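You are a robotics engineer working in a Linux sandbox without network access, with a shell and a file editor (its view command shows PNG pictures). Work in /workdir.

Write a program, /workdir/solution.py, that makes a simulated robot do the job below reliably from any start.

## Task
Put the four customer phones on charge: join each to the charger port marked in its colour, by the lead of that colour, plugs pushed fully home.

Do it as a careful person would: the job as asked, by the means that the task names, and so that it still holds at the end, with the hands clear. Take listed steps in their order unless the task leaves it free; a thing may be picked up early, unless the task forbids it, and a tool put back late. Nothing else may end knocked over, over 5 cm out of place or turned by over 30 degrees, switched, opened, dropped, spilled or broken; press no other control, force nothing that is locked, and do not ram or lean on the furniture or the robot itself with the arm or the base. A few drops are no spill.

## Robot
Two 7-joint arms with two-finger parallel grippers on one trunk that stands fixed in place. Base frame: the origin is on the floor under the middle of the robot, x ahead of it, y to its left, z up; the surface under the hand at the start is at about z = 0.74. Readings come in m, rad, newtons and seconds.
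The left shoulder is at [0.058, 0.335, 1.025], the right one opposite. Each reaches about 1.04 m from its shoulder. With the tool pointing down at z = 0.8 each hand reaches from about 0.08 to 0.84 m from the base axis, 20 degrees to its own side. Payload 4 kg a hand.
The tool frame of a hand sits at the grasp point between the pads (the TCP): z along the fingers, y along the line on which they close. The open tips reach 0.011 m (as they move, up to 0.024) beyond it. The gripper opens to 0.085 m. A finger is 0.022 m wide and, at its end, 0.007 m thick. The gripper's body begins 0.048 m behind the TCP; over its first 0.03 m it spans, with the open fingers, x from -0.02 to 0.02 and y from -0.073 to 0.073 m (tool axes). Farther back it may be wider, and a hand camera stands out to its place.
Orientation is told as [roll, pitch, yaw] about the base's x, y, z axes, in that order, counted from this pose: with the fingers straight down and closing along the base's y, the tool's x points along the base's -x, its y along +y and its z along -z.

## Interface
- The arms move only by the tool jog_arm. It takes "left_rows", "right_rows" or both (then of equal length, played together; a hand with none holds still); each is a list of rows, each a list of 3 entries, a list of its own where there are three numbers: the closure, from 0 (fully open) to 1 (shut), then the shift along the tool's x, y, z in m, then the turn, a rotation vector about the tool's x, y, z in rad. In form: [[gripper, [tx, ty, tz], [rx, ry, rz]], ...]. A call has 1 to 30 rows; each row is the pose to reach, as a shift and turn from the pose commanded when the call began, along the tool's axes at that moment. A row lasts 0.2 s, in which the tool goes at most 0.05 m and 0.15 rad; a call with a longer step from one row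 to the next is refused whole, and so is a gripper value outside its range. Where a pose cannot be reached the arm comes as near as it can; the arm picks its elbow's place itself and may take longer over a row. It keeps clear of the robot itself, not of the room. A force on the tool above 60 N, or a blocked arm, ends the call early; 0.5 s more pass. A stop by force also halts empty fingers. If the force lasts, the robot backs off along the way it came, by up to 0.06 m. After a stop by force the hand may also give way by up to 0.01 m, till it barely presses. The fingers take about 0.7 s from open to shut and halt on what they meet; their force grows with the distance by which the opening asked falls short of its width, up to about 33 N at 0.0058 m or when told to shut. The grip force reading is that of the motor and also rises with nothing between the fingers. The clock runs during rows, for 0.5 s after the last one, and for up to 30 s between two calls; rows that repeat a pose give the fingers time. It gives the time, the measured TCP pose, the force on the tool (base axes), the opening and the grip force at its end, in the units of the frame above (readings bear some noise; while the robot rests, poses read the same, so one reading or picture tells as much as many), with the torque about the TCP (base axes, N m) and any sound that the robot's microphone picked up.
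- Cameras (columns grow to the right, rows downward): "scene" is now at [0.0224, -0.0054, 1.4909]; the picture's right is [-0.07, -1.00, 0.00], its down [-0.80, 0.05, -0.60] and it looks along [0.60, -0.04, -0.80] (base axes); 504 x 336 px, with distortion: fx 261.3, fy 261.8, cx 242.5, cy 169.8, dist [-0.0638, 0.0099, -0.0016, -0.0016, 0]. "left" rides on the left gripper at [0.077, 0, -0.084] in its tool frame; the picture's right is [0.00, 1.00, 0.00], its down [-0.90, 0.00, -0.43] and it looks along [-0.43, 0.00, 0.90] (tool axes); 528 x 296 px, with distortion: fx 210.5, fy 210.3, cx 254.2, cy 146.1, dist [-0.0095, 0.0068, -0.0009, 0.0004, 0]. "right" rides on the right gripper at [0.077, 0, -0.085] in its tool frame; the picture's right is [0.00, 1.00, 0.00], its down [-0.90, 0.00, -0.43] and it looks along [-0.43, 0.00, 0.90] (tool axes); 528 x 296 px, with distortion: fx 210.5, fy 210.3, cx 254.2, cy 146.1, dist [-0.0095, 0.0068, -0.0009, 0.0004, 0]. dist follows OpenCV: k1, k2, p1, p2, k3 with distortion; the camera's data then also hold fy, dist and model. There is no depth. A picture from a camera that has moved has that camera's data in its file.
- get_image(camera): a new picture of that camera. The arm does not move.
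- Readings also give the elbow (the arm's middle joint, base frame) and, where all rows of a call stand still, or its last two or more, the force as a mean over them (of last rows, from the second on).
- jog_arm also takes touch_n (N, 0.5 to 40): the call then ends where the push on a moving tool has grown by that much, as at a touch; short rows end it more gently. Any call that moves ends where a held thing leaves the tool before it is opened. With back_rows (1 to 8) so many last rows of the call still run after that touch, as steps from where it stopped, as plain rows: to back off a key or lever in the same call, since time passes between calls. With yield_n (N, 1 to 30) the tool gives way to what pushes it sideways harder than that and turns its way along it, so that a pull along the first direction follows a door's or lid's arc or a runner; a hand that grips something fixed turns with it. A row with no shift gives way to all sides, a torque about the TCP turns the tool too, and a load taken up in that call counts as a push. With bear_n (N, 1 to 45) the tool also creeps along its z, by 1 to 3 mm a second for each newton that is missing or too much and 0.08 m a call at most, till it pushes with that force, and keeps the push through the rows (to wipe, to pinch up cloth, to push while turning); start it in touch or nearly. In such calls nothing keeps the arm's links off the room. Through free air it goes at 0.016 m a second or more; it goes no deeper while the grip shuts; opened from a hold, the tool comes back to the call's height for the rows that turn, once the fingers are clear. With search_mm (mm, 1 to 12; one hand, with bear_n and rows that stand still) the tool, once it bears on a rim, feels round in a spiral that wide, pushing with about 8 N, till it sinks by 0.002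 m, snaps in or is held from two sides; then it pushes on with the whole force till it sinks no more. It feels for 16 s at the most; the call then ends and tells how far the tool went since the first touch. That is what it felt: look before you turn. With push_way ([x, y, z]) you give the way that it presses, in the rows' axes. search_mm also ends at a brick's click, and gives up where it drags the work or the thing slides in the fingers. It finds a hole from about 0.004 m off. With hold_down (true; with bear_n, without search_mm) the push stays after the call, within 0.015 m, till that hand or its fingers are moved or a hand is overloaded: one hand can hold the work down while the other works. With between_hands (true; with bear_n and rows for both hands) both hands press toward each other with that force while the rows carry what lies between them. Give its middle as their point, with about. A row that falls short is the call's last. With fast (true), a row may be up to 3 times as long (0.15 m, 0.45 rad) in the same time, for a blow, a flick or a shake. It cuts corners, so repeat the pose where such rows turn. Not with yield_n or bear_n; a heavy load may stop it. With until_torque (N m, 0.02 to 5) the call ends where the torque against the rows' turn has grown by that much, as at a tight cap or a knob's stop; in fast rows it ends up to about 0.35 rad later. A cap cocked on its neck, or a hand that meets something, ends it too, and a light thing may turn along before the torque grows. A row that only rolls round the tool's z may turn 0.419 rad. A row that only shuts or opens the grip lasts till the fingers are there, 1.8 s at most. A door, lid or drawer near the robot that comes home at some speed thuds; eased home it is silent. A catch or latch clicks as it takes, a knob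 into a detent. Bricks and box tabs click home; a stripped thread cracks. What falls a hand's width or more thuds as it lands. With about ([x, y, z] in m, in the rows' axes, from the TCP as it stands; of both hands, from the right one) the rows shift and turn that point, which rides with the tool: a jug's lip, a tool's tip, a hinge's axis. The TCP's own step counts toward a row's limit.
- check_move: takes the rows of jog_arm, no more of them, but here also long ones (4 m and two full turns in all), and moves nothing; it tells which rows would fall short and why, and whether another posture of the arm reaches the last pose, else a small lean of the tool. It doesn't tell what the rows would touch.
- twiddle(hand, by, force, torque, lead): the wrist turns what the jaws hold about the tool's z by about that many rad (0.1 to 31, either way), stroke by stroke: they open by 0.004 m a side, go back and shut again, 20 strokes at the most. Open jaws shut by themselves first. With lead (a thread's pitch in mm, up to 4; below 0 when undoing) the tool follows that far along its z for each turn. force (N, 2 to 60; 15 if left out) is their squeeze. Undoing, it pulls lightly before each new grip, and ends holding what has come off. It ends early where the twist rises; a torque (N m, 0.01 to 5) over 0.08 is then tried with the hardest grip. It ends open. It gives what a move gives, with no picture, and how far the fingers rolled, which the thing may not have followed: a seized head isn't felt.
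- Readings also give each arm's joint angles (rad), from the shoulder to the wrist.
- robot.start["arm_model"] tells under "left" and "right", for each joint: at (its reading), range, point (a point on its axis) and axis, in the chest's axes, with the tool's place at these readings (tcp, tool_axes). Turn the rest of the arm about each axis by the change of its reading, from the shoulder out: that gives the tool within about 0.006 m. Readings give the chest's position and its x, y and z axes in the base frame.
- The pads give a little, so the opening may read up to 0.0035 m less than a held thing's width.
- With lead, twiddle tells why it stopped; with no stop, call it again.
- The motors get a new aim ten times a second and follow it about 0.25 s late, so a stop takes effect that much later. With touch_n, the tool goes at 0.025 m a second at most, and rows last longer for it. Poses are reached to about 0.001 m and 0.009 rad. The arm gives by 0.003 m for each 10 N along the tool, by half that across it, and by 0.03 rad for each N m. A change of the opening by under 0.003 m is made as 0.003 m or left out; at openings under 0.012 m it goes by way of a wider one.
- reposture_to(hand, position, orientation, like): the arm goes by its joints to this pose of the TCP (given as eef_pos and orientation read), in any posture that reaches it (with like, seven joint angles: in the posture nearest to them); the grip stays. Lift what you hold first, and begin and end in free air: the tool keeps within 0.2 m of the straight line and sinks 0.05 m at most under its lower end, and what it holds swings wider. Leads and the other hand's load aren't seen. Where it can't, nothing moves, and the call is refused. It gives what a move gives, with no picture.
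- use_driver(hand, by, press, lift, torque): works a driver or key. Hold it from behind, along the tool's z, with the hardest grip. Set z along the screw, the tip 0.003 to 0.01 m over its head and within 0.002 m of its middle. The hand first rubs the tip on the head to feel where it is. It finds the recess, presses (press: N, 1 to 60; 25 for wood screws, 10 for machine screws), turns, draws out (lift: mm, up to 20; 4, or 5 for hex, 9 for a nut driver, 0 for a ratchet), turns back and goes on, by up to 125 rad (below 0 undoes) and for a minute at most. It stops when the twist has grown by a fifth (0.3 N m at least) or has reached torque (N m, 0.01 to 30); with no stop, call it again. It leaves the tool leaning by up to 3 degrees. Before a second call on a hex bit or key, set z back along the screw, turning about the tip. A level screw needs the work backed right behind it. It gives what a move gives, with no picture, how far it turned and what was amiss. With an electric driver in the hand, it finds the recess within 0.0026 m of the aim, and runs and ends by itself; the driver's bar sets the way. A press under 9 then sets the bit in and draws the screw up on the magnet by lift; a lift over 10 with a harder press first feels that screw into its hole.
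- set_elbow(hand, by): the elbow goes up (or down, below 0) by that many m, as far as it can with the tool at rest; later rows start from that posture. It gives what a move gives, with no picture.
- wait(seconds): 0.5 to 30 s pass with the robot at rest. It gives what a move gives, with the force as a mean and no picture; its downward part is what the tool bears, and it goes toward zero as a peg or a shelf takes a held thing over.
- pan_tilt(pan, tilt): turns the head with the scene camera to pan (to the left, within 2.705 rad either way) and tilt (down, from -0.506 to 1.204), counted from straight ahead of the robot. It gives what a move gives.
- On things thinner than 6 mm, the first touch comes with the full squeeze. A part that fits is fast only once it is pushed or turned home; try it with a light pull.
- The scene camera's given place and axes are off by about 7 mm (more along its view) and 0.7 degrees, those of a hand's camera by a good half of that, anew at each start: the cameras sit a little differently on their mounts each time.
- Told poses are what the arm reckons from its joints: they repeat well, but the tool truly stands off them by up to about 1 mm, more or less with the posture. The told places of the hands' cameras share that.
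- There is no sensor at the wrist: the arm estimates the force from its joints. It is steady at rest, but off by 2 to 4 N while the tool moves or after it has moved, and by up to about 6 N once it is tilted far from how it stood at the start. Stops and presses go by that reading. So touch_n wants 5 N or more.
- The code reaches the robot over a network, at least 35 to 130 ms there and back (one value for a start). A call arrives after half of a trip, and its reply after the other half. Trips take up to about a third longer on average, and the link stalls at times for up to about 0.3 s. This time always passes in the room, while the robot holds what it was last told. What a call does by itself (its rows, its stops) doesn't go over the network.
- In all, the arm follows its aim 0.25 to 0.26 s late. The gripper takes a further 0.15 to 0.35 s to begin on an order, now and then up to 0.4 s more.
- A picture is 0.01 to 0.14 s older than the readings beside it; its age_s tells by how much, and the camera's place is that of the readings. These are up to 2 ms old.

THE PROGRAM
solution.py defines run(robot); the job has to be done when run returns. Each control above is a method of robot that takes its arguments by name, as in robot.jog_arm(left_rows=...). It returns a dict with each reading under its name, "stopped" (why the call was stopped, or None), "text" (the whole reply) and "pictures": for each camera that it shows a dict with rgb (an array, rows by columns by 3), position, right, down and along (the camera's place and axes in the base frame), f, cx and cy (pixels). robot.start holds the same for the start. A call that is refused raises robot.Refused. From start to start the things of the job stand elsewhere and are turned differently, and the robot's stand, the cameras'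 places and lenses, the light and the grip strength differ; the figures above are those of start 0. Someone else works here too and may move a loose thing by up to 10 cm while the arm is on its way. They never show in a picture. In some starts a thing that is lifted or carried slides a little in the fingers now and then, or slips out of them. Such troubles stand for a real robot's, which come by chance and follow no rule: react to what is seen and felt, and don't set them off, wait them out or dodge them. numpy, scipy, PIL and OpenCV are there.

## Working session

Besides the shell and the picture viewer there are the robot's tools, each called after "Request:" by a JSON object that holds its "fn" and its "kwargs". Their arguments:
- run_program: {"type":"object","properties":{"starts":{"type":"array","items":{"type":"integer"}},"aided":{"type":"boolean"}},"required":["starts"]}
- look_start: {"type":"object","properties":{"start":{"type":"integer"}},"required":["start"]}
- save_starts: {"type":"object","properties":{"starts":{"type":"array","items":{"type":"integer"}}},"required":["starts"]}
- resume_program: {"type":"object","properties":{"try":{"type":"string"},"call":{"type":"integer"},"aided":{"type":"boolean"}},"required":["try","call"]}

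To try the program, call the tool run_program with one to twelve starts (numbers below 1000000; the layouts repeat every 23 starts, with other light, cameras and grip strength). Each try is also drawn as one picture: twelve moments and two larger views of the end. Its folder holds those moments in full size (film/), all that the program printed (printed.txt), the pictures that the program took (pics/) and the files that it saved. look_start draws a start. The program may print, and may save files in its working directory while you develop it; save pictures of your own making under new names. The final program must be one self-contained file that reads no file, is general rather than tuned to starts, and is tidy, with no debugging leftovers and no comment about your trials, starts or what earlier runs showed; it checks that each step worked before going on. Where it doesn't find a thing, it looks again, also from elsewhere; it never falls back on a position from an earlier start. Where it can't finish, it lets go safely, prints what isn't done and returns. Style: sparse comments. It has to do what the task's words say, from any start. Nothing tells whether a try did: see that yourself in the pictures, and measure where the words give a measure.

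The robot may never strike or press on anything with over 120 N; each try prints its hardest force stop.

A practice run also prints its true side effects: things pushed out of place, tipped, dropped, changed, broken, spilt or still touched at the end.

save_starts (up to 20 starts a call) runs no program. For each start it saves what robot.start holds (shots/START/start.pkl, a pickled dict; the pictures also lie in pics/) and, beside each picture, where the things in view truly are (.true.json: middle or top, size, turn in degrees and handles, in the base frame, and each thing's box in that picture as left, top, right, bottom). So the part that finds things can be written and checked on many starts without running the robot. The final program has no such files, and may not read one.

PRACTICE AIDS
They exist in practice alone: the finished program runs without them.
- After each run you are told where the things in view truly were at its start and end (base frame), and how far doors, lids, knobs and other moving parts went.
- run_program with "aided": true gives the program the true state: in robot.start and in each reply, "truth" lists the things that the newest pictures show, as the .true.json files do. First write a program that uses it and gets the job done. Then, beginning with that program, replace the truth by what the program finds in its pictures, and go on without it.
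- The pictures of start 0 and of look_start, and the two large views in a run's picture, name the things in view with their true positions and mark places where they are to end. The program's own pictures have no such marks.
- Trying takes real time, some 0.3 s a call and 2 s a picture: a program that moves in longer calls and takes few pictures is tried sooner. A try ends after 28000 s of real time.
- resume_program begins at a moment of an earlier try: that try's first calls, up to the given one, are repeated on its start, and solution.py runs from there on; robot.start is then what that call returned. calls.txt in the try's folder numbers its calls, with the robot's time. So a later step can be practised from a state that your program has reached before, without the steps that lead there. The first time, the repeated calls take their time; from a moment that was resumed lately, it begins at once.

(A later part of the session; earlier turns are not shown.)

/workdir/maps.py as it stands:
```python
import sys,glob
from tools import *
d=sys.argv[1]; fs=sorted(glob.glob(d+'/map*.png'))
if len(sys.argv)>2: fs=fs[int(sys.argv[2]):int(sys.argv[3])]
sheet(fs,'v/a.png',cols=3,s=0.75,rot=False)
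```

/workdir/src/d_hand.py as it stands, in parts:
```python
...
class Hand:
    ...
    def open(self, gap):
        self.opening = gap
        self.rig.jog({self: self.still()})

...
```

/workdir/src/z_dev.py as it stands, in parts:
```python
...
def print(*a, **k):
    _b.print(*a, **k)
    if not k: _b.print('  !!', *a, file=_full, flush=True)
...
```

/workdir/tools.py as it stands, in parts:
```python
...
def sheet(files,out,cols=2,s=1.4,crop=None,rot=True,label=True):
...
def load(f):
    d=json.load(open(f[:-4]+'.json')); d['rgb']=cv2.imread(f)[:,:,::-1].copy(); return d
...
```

```bash
cd /workdir && cat > brief.sh <<'E'
#!/bin/bash
# brief.sh run [from] [to]
awk -v a=${2:-0} -v b=${3:-99999} '{ if ($1 ~ /^[0-9]+$/) t=$1; if (t>=a && t<=b) print }' $1/full.txt | grep -v -E " front | pushed |ready" | sed -E 's/ \| [a-z]{2}:.*//; s/the commanded pose is now the measured one//; s/ +/ /g' | cut -c1-200
E
chmod +x brief.sh; ./brief.sh runs/025_start5; echo; grep -h NOSNAP runs/025*/full.txt | cut -c1-200
```

```text
 95 choose blue wide [ 535. -211.7 742.9] yaw -7 crowd 0.00
 108 hover right mis 0.006 true [-0.1 0.4 -0.4] p0
 115 gripped gap 16.1 true [-0.1 0.1 -0.4] p0 ends [-0.9 1.2] 
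 115 lay [583.9 -91. 759.1]
 131 staged gap 16.1 true [-0.4 0.1 -0.5] p-0 ends [-0.4 1.9] 
 SNAP wide right -1.5/1 0.8/2 2.5/5 3.7/7 5.4/11 9.0/10 | end [14. -0.1 0.3] [-9.5 -0.9 4.1]
 156 choose blue pin [ 574.4 -103.5 744.4] yaw -30 crowd 0.13
 169 hover right mis 0.009 true [-0.5 -0. 0.2] p2
 174 gripped gap 8.8 true [-0.5 -0.1 0.2] p2 ends [-0.9 1.8] 
 180 staged gap 8.8 true [-0.4 0.1 0.4] p2 ends [-0.5 4. ] 
 SNAP pin right -1.9/0 1.3/-0 3.5/2 5.7/6 8.4/4 9.5/8 10.3/13 13.5/14 15.5/15 | end [20.5 0.3 -0.6] [-14.7 -1.6 5.3]
 208 choose yellow wide [ 562.6 -123.6 743.8] yaw -26 crowd 0.00
 219 hover right mis 0.007 true [-1.1 -0.3 0.6] p2
 224 gripped gap 16.1 true [-1.1 0.3 0.6] p1 ends [-0.9 1.1] 
 224 lay [ 583.5 -201.2 759.1]
 239 staged gap 16.1 true [-2.2 0.1 -1.5] p3 ends [-4.7 -1.2] 
 !! the yellow wide plug has shifted in the fingers
 239 set_down right [ 548.7 -131. 759.1]
 261 choose green wide [505.4 60.5 742.6] yaw -3 crowd 0.00
 274 hover right mis 0.005 true [ 0.1 0.5 -0.4] p0
 280 gripped gap 16.1 true [ 0.1 -0.1 -0.4] p0 ends [-0.5 1.3] 
 280 lay [ 583.4 -264.1 759.1]
 299 staged gap 16.1 true [ 0.6 0. -0.1] p0 ends [0.7 2.4] 
 SNAP wide right -1.4/0 0.6/2 1.9/5 3.4/10 4.5/13 7.2/13 9.4/15 | end [14.4 0.6 0.1] [-15.3 -0.4 5.2]
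 327 choose green small [ 584.8 -270.5 741.5] yaw -20 crowd 0.00
 336 hover right mis 0.009 true [ 0.5 0.5 -0.6] p0
 341 gripped gap 11.9 true [-0.1 -0.2 0.4] p0 ends [-0.9 0.9] 
 348 staged gap 11.9 true [0.7 0.7 0.9] p0 ends [0.5 2.5] 
 SNAP small right -2.1/-0 0.8/2 1.7/4 3.5/8 7.0/7 | end [12. 0.3 -0.2] [-6.9 -1. 1.9]
 371 choose yellow wide [ 549.2 -131.7 743.2] yaw -0 crowd 0.00
 380 hover right mis 0.012 true [-0.5 0.8 -0.4] p0
 385 gripped gap 16.1 true [-0.5 0.5 -0.4] p0 ends [-1.2 0.5] 
 385 lay [ 518.5 -201. 759.1]
 400 staged gap 16.1 true [ 0. 0.6 -0.8] p-14 ends [ 2.3 -1.5] 
 NOSNAP wide right -1.5/-0 1.0/2 1.4/4 1.6/8 1.7/14 1.9/19 2.0/23 2.7/26 4.8/27 5.6/27 6.9/27 8.4/27 13.5/27 | end [18.5 0.2 0.9] [-26.8 -0.6 -3.7]
 420 staged gap 16.1 true [-11.2 -0.4 -1.7] p-11 ends [-10.8 -9.8] 
 !! the yellow wide plug has shifted in the fingers
 420 set_down right [ 518.8 -126. 759.1]
 443 choose red wide [596.4 8.8 742.8] yaw 26 crowd 0.08
 454 hover right mis 0.008 true [-0. 0.1 -0.4] p0
 459 gripped gap 16.1 true [ 0.5 0.4 -0.4] p0 ends [0.3 1.9] LOOSE
 459 set_down right [579.2 33. 759.1]
 481 choose yellow wide [ 512.3 -124.5 742.9] yaw 13 crowd 0.00
 491 hover right mis 0.008 true [-0.1 0.6 -0.4] p0
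 498 gripped gap 16.1 true [-0.3 -0.1 -0.4] p0 ends [-0.9 0.9] 
 498 lay [ 523.5 -201. 759.1]
 513 staged gap 16.1 true [-0.5 -0.2 -0.3] p-0 ends [-1. 0.6] 
 SNAP wide right -2.9/0 0.8/0 2.4/4 3.9/8 5.9/10 9.2/10 | end [14.2 -0.6 0.5] [-9.9 -0.8 5.9]
 538 choose yellow pin [ 538.5 -219.5 743.2] yaw -48 crowd 0.00
 548 hover left mis 0.007 true [ 0.1 0.2 -0.7] p0
 554 gripped gap 8.8 true [ 0.1 -0.1 0.3] p0 ends [-0.5 1.2] 
 554 set_down left [ 518.5 -200.7 759.1]
 577 choose yellow pin [ 525.9 -207.8 742.9] yaw -42 crowd 0.01
 587 hover left mis 0.008 true [0.5 0.8 0.3] p0
 592 gripped gap 8.8 true [0.5 0.6 0.3] p0 ends [-0.9 1.2] 
 592 set_down left [ 518.4 -245.7 759.1]
 614 choose yellow pin [ 523.3 -248.6 742.4] yaw -39 crowd 0.00
 622 hover right mis 0.010 true [-0.3 0.7 0.2] p1
 628 gripped gap 9.1 true [-0.3 0.1 0.2] p1 ends [-1.1 -0.7] 
 634 staged gap 8.8 true [-0.3 0.5 -0.7] p1 ends [-0.8 1.4] 
 SNAP pin right -1.9/0 0.2/-0 3.9/0 5.3/3 8.5/4 9.7/9 11.2/13 15.1/12 | end [20.1 -0.9 0.2] [-11.6 -1.3 1.7]
 663 choose red wide [584. 34.2 743. ] yaw 12 crowd 0.00
 673 hover right mis 0.006 true [-0. -0. -0.4] p0
 677 gripped gap 16.1 true [ 0.2 0.4 -0.4] p0 ends [-0.3 1. ] 
 677 lay [ 533.7 -139. 759.1]
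 693 staged gap 16.1 true [-0.3 0.3 0.5] p-0 ends [-0.6 0.8] 
 SNAP wide right -3.0/0 0.3/2 2.7/4 3.8/6 5.4/12 8.5/11 | end [13.5 0.2 0.3] [-11. -1. 4.6]
 720 choose red small [ 468.3 -136.6 743.3] yaw -99 crowd 0.00
 !! the red small plug is out of reach
 733 choose red small [ 468.2 -136.6 743. ] yaw -99 crowd 0.00
 !! the red small plug is out of reach
 745 choose red small [ 468.1 -136.5 743.7] yaw -99 crowd 0.00
 !! the red small plug is out of reach
 758 again ('red', 'phone')
 770 STOP right [627.3 -68.4 782.2] [3.8 0.9 0.4] gap 16.1 None ['heard: pop'] ['begin_again', 'unplug', 'push', 'shift']
 773 lay [ 533.7 -139. 759.1]
 778 STOP right [ 568.4 -68.8 1099.8] [ 3.7 0.4 -0.8] gap 0.0 stopped in row 13 (right hand): the held thing left the tool; ['heard: thud, thud'] ['begin_again', 'lay_out', 'move', 'move']
 !! the right hand was stopped: stopped in row 13 (right hand): the held thing left the tool; 
 794 choose red small [ 467.8 -136.3 743.5] yaw -88 crowd 0.00
 805 hover left mis 0.010 true [ 0. 0.4 -0.4] p0
 810 gripped gap 11.9 true [0. 0.3 0.6] p0 ends [-0.6 0.9] 
 810 lay [584.4 111.5 759.1]
 826 staged gap 11.9 true [-0.2 0.5 0.3] p-0 ends [-0.3 0.9] 
 SNAP small left -3.1/0 0.2/3 1.6/7 2.3/10 3.6/14 3.8/19 7.6/16 | end [12.6 -0.9 -1.1] [-16.4 1.8 2.6]
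 853 choose red wide [605.6 122.8 743. ] yaw 65 crowd 0.00
 861 hover left mis 0.010 true [-0.3 -0.2 -0.2] p0
 868 gripped gap 16.1 true [-0.3 0.2 -0.2] p0 ends [-0.5 0.5] 
 875 staged gap 16.1 true [-0.4 0.1 -0.1] p0 ends [-0.4 0.9] 
 NOSNAP wide left -2.6/1 -1.5/5 -1.2/9 0.2/11 1.2/15 1.6/19 1.8/23 7.6/18 9.6/20 13.2/19 | end [18.2 1.7 6.1] [-18.8 2.3 7.9]
 894 staged gap 16.1 true [-10.5 0.7 -0.4] p28 ends [-3.6 -2.8] 
 !! the red wide plug has shifted in the fingers
 894 set_down left [584.4 111.5 759.1]
 !! 917 end todo {('red', 'charger')} tries 18 8 ['heard: pop', 'heard: thud, thud']

     NOSNAP wide right -1.5/-0 1.0/2 1.4/4 1.6/8 1.7/14 1.9/19 2.0/23 2.7/26 4.8/27 5.6/27 6.9/27 8.4/27 13.5/27 | end [18.5  0.2  0.9] [-26.8  -0.6  -3.7]
     NOSNAP wide left -2.6/1 -1.5/5 -1.2/9 0.2/11 1.2/15 1.6/19 1.8/23 7.6/18 9.6/20 13.2/19 | end [18.2  1.7  6.1] [-18.8   2.3   7.9]
```

```bash
cd /workdir && python maps.py runs/025_start5
```

```text
(no output)
```

View /workdir/v/a.png

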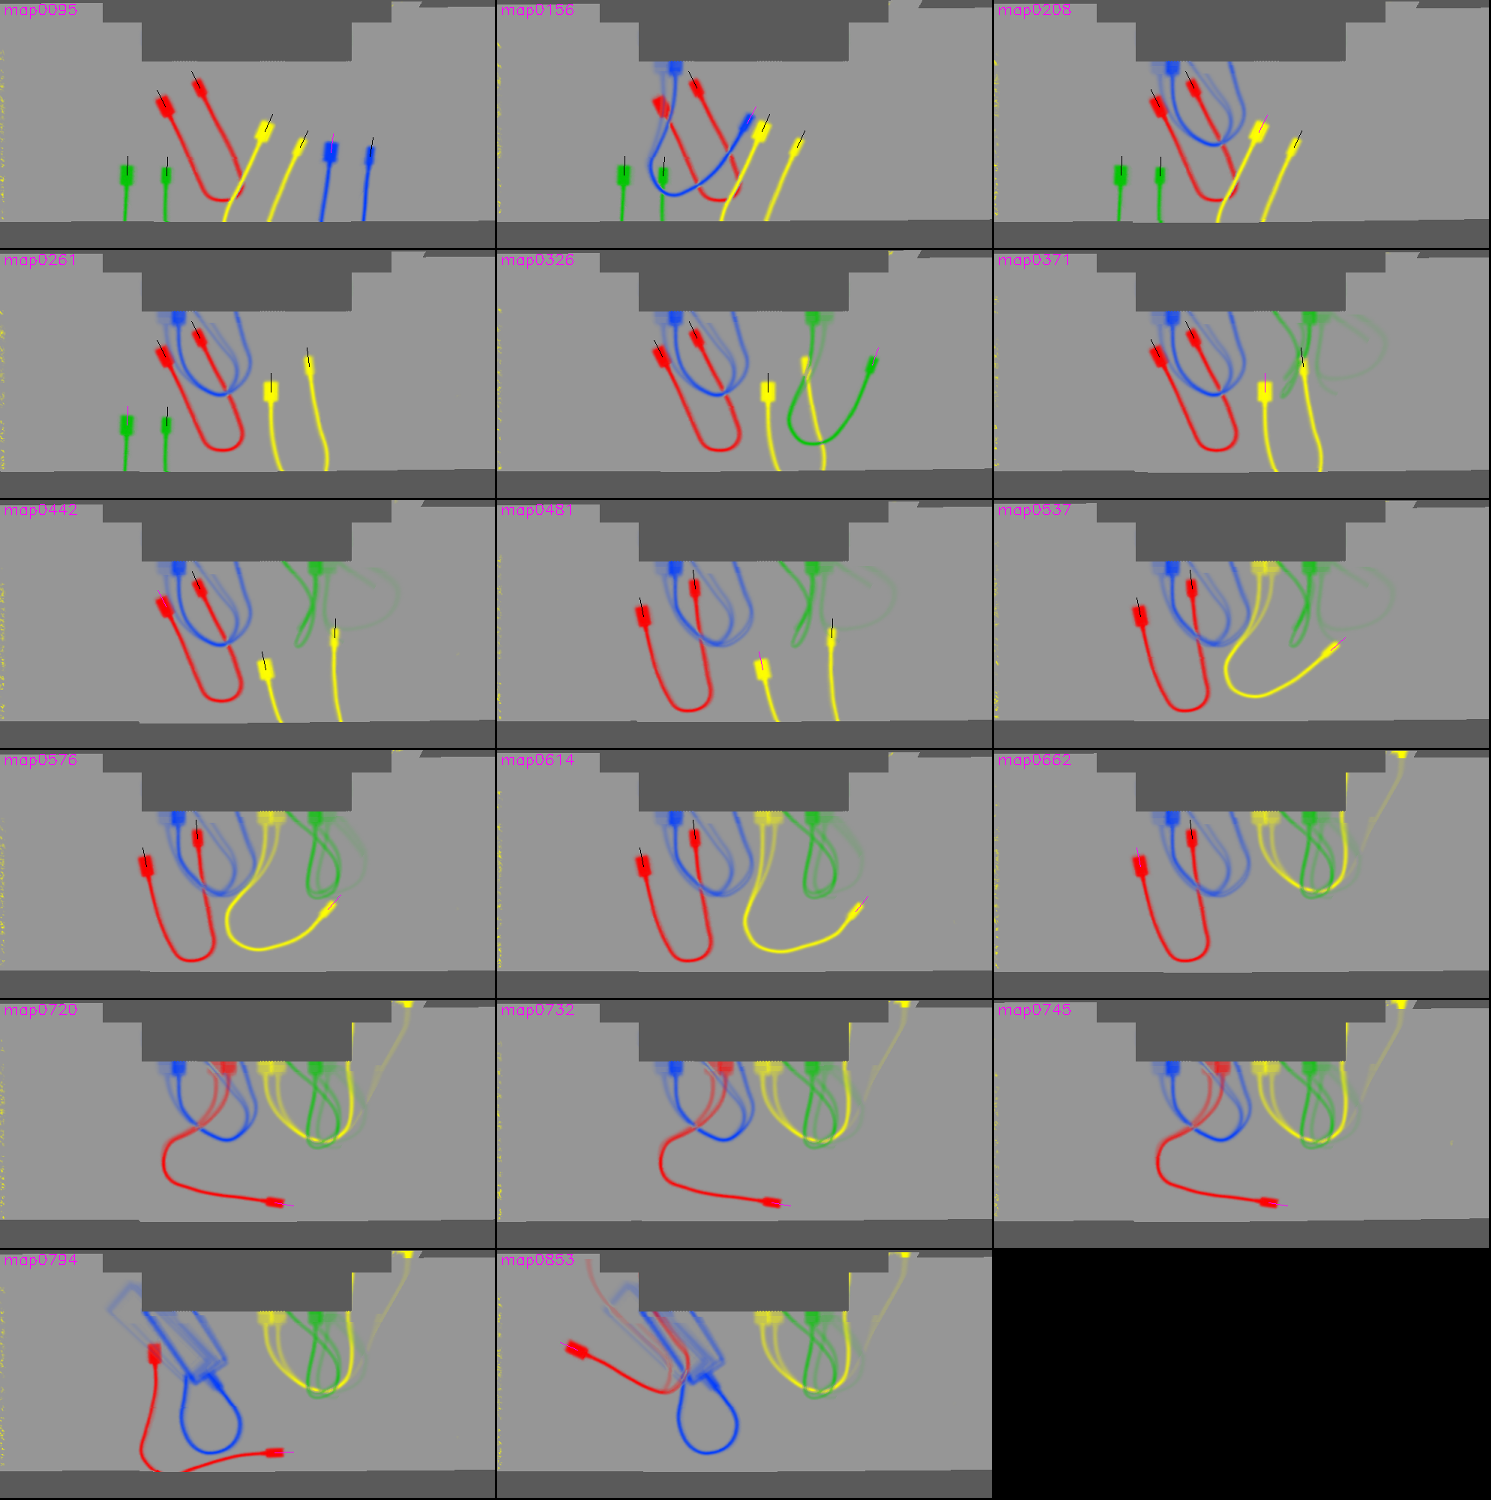

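```bash
cd /workdir && ls runs/025_start5/film && python -c "
from tools import *
import glob
fs=sorted(glob.glob('runs/025_start5/pics/*.png'))
import json
ts=[(f,json.load(open(f[:-4]+'.json'))) for f in fs[-60:]]
print(ts[0][1].keys())
print([f.split('/')[-1] for f,_ in ts])
"
```

```text
00_0s.png
01_37s.png
02_79s.png
03_120s.png
04_170s.png
05_238s.png
06_297s.png
07_412s.png
08_569s.png
09_704s.png
10_823s.png
11_917s.png
dict_keys(['position', 'right', 'down', 'along', 'f', 'cx', 'cy', 'fy', 'dist', 'model', 'age_s'])
['559_left.png', '560_right.png', '563_left.png', '564_right.png', '571_right.png', '573_right.png', '575_right.png', '579_right.png', '586_right.png', '587_right.png', '591_right.png', '600_right.png', '604_right.png', '607_left.png', '608_right.png', '611_left.png', '612_right.png', '624_left.png', '625_right.png', '628_left.png', '629_right.png', '641_left.png', '642_right.png', '646_left.png', '647_right.png', '659_left.png', '660_right.png', '663_left.png', '664_right.png', '683_left.png', '684_right.png', '687_left.png', '688_right.png', '694_left.png', '696_left.png', '698_left.png', '702_left.png', '710_left.png', '711_left.png', '715_left.png', '724_left.png', '728_left.png', '731_left.png', '732_right.png', '735_left.png', '736_right.png', '741_left.png', '743_left.png', '745_left.png', '752_left.png', '756_left.png', '757_left.png', '761_left.png', '773_left.png', '776_left.png', '777_left.png', '787_left.png', '788_right.png', '792_left.png', '793_right.png']
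```

View /workdir/runs/025_start5/film.png

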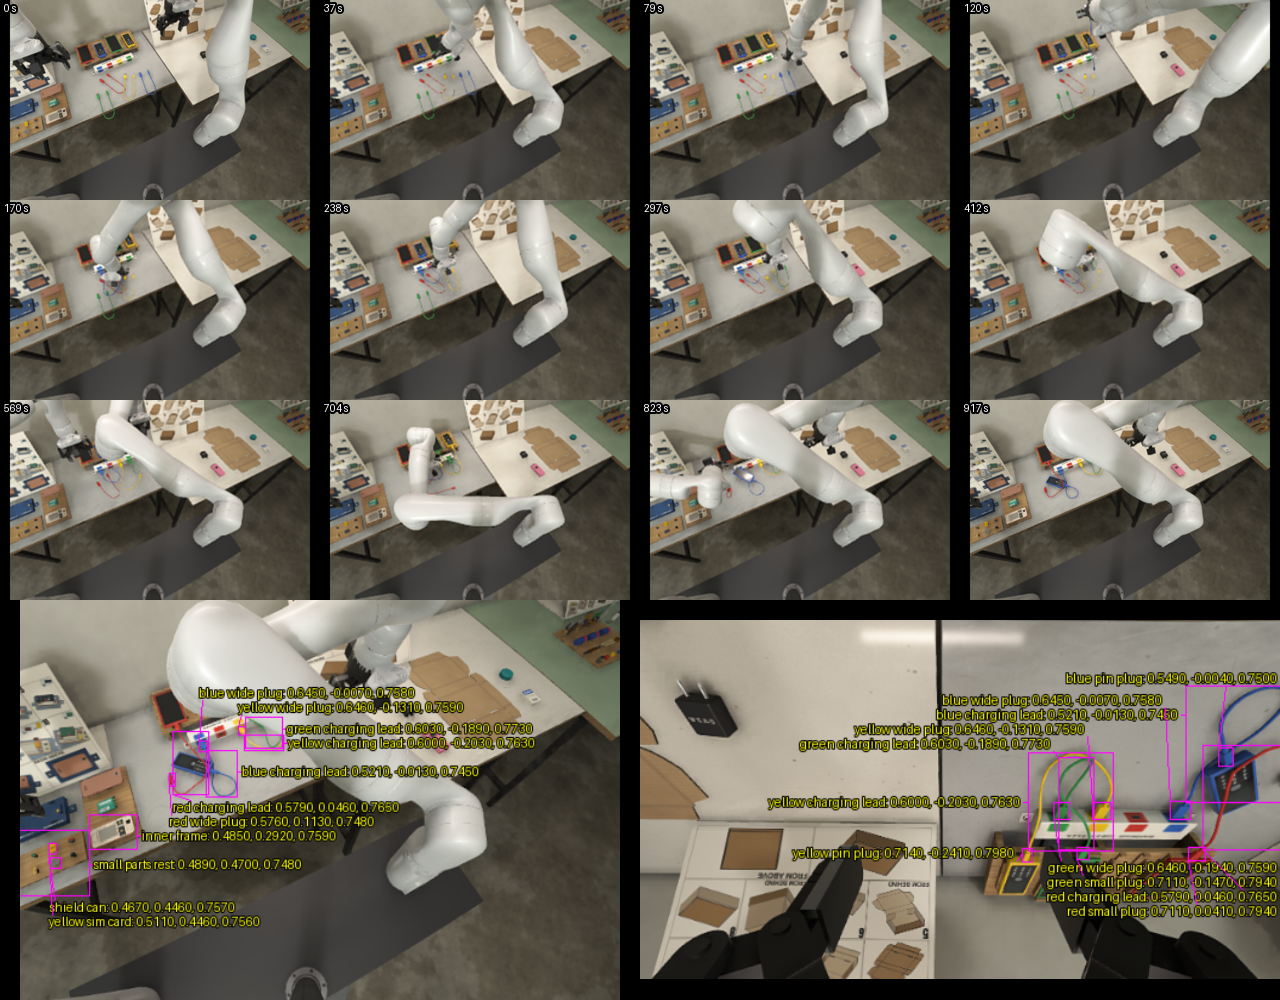

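```bash
cd /workdir && python -c "
from tools import *
d='runs/025_start5/pics/'
sheet([d+x+'.png' for x in ('575_right','586_right','604_right','660_right','663_left','684_right')],'v/a.png',cols=2,s=1.4)
"; grep -n "" runs/025_start5/calls.txt | sed -n '618,640p' | cut -d: -f2 | paste - - - -
```

```text
618 767.4 s jog_arm	619 768.4 s jog_arm	620 769.5 s jog_arm	621 770.5 s jog_arm
622 771.5 s jog_arm	623 773.4 s jog_arm	624 774.8 s jog_arm	625 777.8 s jog_arm
626 779.4 s jog_arm	627 781.0 s jog_arm	628 783.2 s jog_arm	629 786.5 s jog_arm
630 787.5 s jog_arm	631 787.6 s get_image	632 787.9 s get_image	633 789.5 s jog_arm
634 790.5 s jog_arm	635 790.6 s get_image	636 790.9 s get_image	637 794.0 s jog_arm
638 795.5 s check_move	639 795.6 s check_move	640 795.7 s check_move	
```

View /workdir/v/a.png

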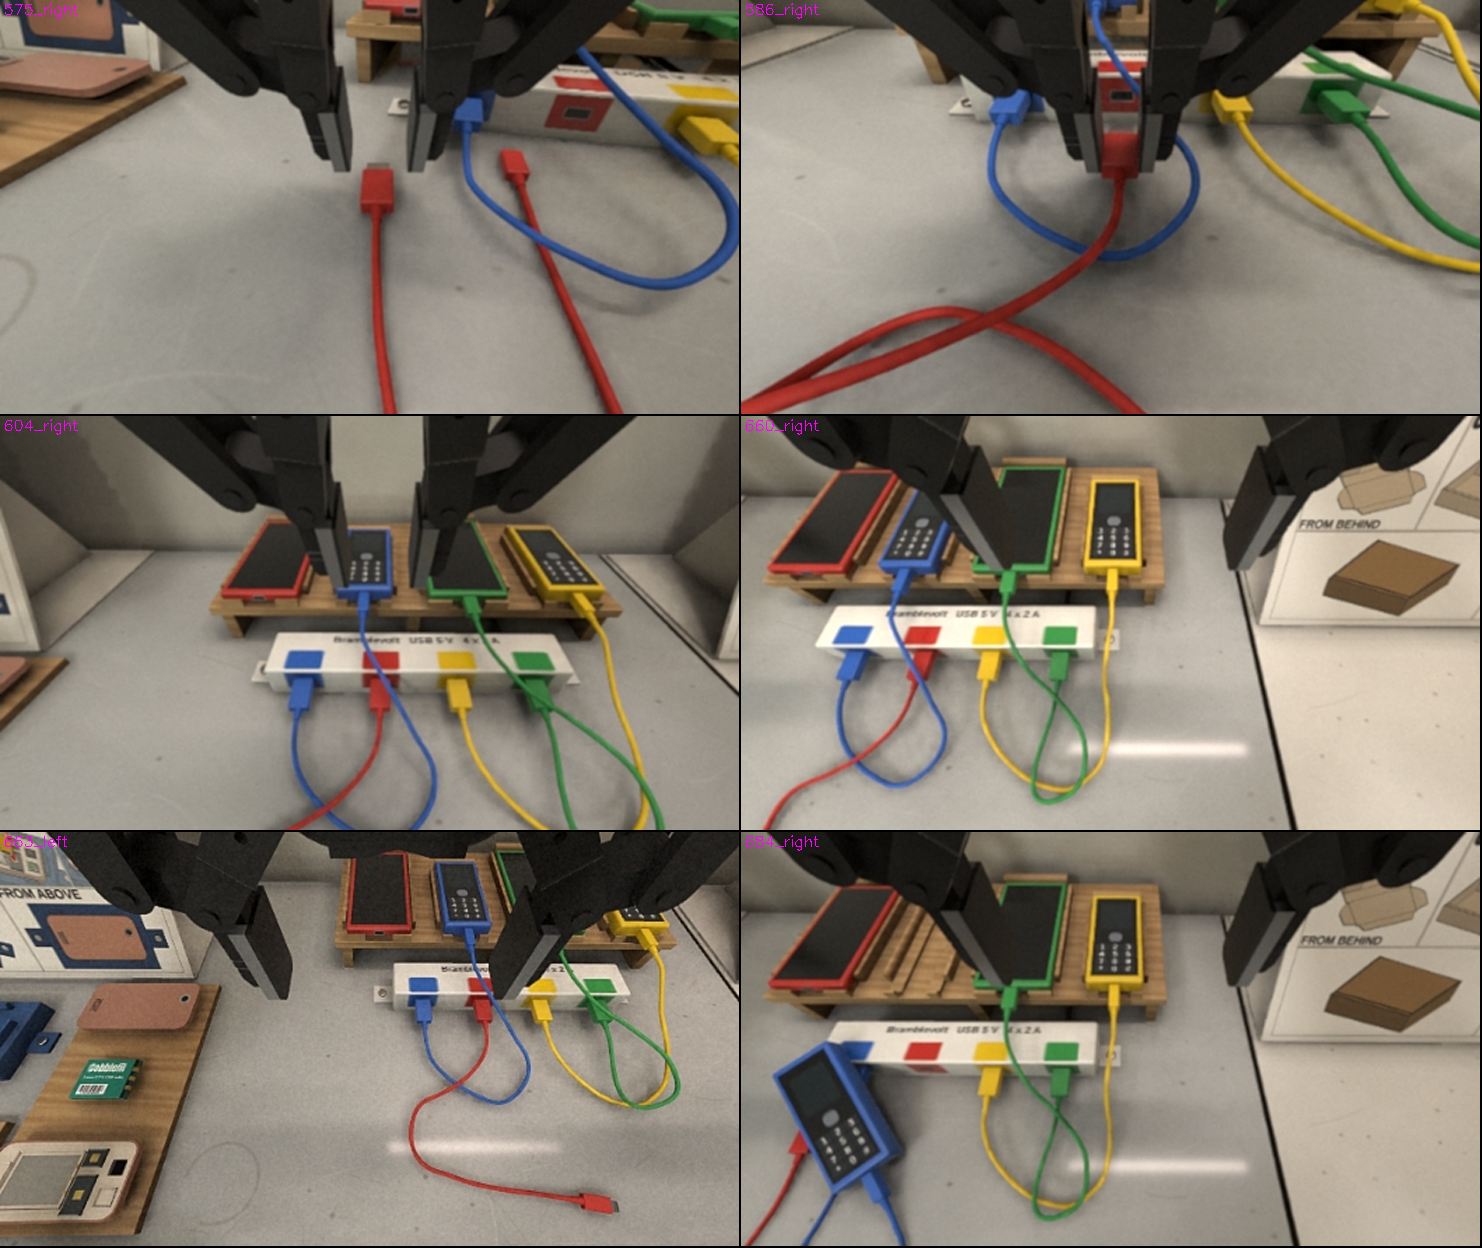

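```bash
cd /workdir && for s in 2 3 4 7; do echo == $s; ./brief.sh runs/025_start$s | grep -E "choose|!!|set_down|STOP|LOOSE|again|p-?[3-9]|p-?[0-9][0-9]|mis 0.[1-9]|mis 0.0[3-9]" | sed 's/stopped in row.*left the tool/slip/' | cut -c1-130; done; python maps.py runs/025_start3 3 12
```

```text
== 2
 88 choose yellow wide [595.6 -8.6 744. ] yaw 5 crowd 0.00
 !! the yellow wide plug has shifted in the fingers
 122 set_down right [582.5 -30.6 757.9]
 142 choose red wide [587.6 106.5 743.5] yaw 8 crowd 0.00
 198 choose red small [ 551.3 -134.9 743. ] yaw -54 crowd 0.00
 248 choose blue wide [ 594. -156.8 743.4] yaw 19 crowd 0.00
 305 choose blue pin [564.6 -1.7 744.6] yaw -36 crowd 0.00
 356 choose yellow wide [584.6 -31. 744. ] yaw -2 crowd 0.00
 385 staged gap 15.9 true [ 1.1 -1.2 -0. ] p-3 ends [-0.7 -0. ] 
 411 choose yellow pin [592.2 -96.2 744. ] yaw -9 crowd 0.00
 456 choose green wide [644.6 214.3 741.8] yaw -22 crowd 0.00
 488 staged gap 15.9 true [ 2. 1.7 -0.1] p-3 ends [0.4 0.9] 
 516 choose green small [ 547.7 -177.9 740.3] yaw -43 crowd 0.00
 530 STOP right [ 539.4 -171.4 841.5] [-0.1 -0.6 -1.5] gap 0.0 slip; [] ['step', 'connect', 'move', 'move']
 !! the right hand was stopped: slip; 
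 543 choose green small [ 553.3 -195.2 739.8] yaw -48 crowd 0.00
 !! 590 end todo set() tries 10 8 []
== 3
 88 choose yellow wide [563.2 -54.5 743.6] yaw 13 crowd 0.00
 119 staged gap 16.1 true [-1.7 -0. -0.8] p4 ends [-4.6 -0.7] 
 !! the yellow wide plug has shifted in the fingers
 119 set_down right [583.2 -30.8 758.9]
 138 choose red wide [575.6 64.9 743.6] yaw 12 crowd 0.00
 193 choose red small [543. -18.9 743. ] yaw -11 crowd 0.17
 209 gripped gap 11.5 true [ 4.3 -0.5 0.4] p0 ends [4.6 6.1] LOOSE
 209 set_down left [558.2 -58.2 758.9]
 228 choose red small [570.6 -54.8 742.9] yaw -26 crowd 0.36
 !! the red small plug could not be gripped
 263 choose red small [572. -57.3 742.8] yaw -29 crowd 0.22
 !! the red small plug could not be gripped
 297 again ('red', 'phone')
 316 STOP left [625.9 32.6 783.8] [-0.1 0.4 0.5] gap 16.1 None ['heard: pop'] ['begin_again', 'unplug', 'push', 'shift']
 355 choose blue wide [ 617.6 -140.5 743.2] yaw 2 crowd 0.00
 412 choose blue pin [533. 10.6 743.2] yaw -48 crowd 0.00
 460 choose yellow wide [589.3 -28.6 743.5] yaw -7 crowd 0.00
 513 choose yellow pin [596.4 -93.3 743.5] yaw -7 crowd 0.00
 558 choose red small [549.4 -30.9 742. ] yaw -42 crowd 0.00
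 603 choose green wide [595.8 171.3 743.1] yaw -24 crowd 0.00
 655 choose green small [ 539.2 -179. 743. ] yaw -49 crowd 0.00
 !! 697 end todo set() tries 13 9 ['heard: pop']
== 4
 94 choose yellow wide [589. -67.5 746. ] yaw -8 crowd 0.12
 112 gripped gap 16.0 true [-1.1 -0.2 0.9] p1 ends [-0. 2.8] LOOSE
 112 set_down right [548.3 34.5 759. ]
 135 choose red wide [599.5 21.7 745.2] yaw 33 crowd 0.00
 194 choose red small [600.4 -78.4 744.3] yaw -7 crowd 0.00
 246 choose blue wide [ 623.9 -220.1 744.7] yaw -13 crowd 0.00
 308 choose blue pin [563.7 -50.1 745.9] yaw -32 crowd 0.00
 358 choose yellow wide [549.2 34. 745.8] yaw 31 crowd 0.08
 418 choose yellow pin [ 568.2 -167.7 745.2] yaw -31 crowd 0.00
 463 choose green wide [670.4 177.4 742.9] yaw 22 crowd 0.00
 526 choose green small [ 538.4 -230.3 743.6] yaw -48 crowd 0.00
 !! 575 end todo set() tries 9 8 []
== 7
 87 choose red wide [563.4 131.1 745. ] yaw -3 crowd 0.04
 147 choose red small [577.1 -40. 744.7] yaw -29 crowd 0.13
 159 hover left mis 0.008 true [-1. -0.4 0.7] p3
 197 choose yellow wide [592.2 31.8 744.9] yaw -1 crowd 0.00
 252 choose yellow pin [598.1 -43.5 745.4] yaw -9 crowd 0.00
 300 choose green wide [590.8 223.2 745.3] yaw 21 crowd 0.00
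 315 STOP left [578.4 221.1 903.8] [ 2.3 -2.4 -3.1] gap 0.0 slip; ['heard: thud'] ['connect', 'lay_out', 'move', 'move']
 !! the left hand was stopped: slip; 
 330 choose blue wide [ 607.5 -133.9 745.4] yaw 25 crowd 0.00
 389 choose blue pin [592.8 76.9 745.3] yaw -16 crowd 0.00
 434 choose green wide [596.9 228.9 744.9] yaw 13 crowd 0.00
 450 STOP left [581.6 227.1 918.4] [ 1.7 -1.1 -2.9] gap 0.0 slip; ['heard: thud'] ['connect', 'lay_out', 'move', 'move']
 !! the left hand was stopped: slip; 
 464 choose green wide [601.1 231.6 745.3] yaw 7 crowd 0.00
 520 choose green small [ 535.9 -125.7 742.8] yaw -46 crowd 0.00
 !! 563 end todo set() tries 10 8 ['heard: thud', 'heard: thud']
```

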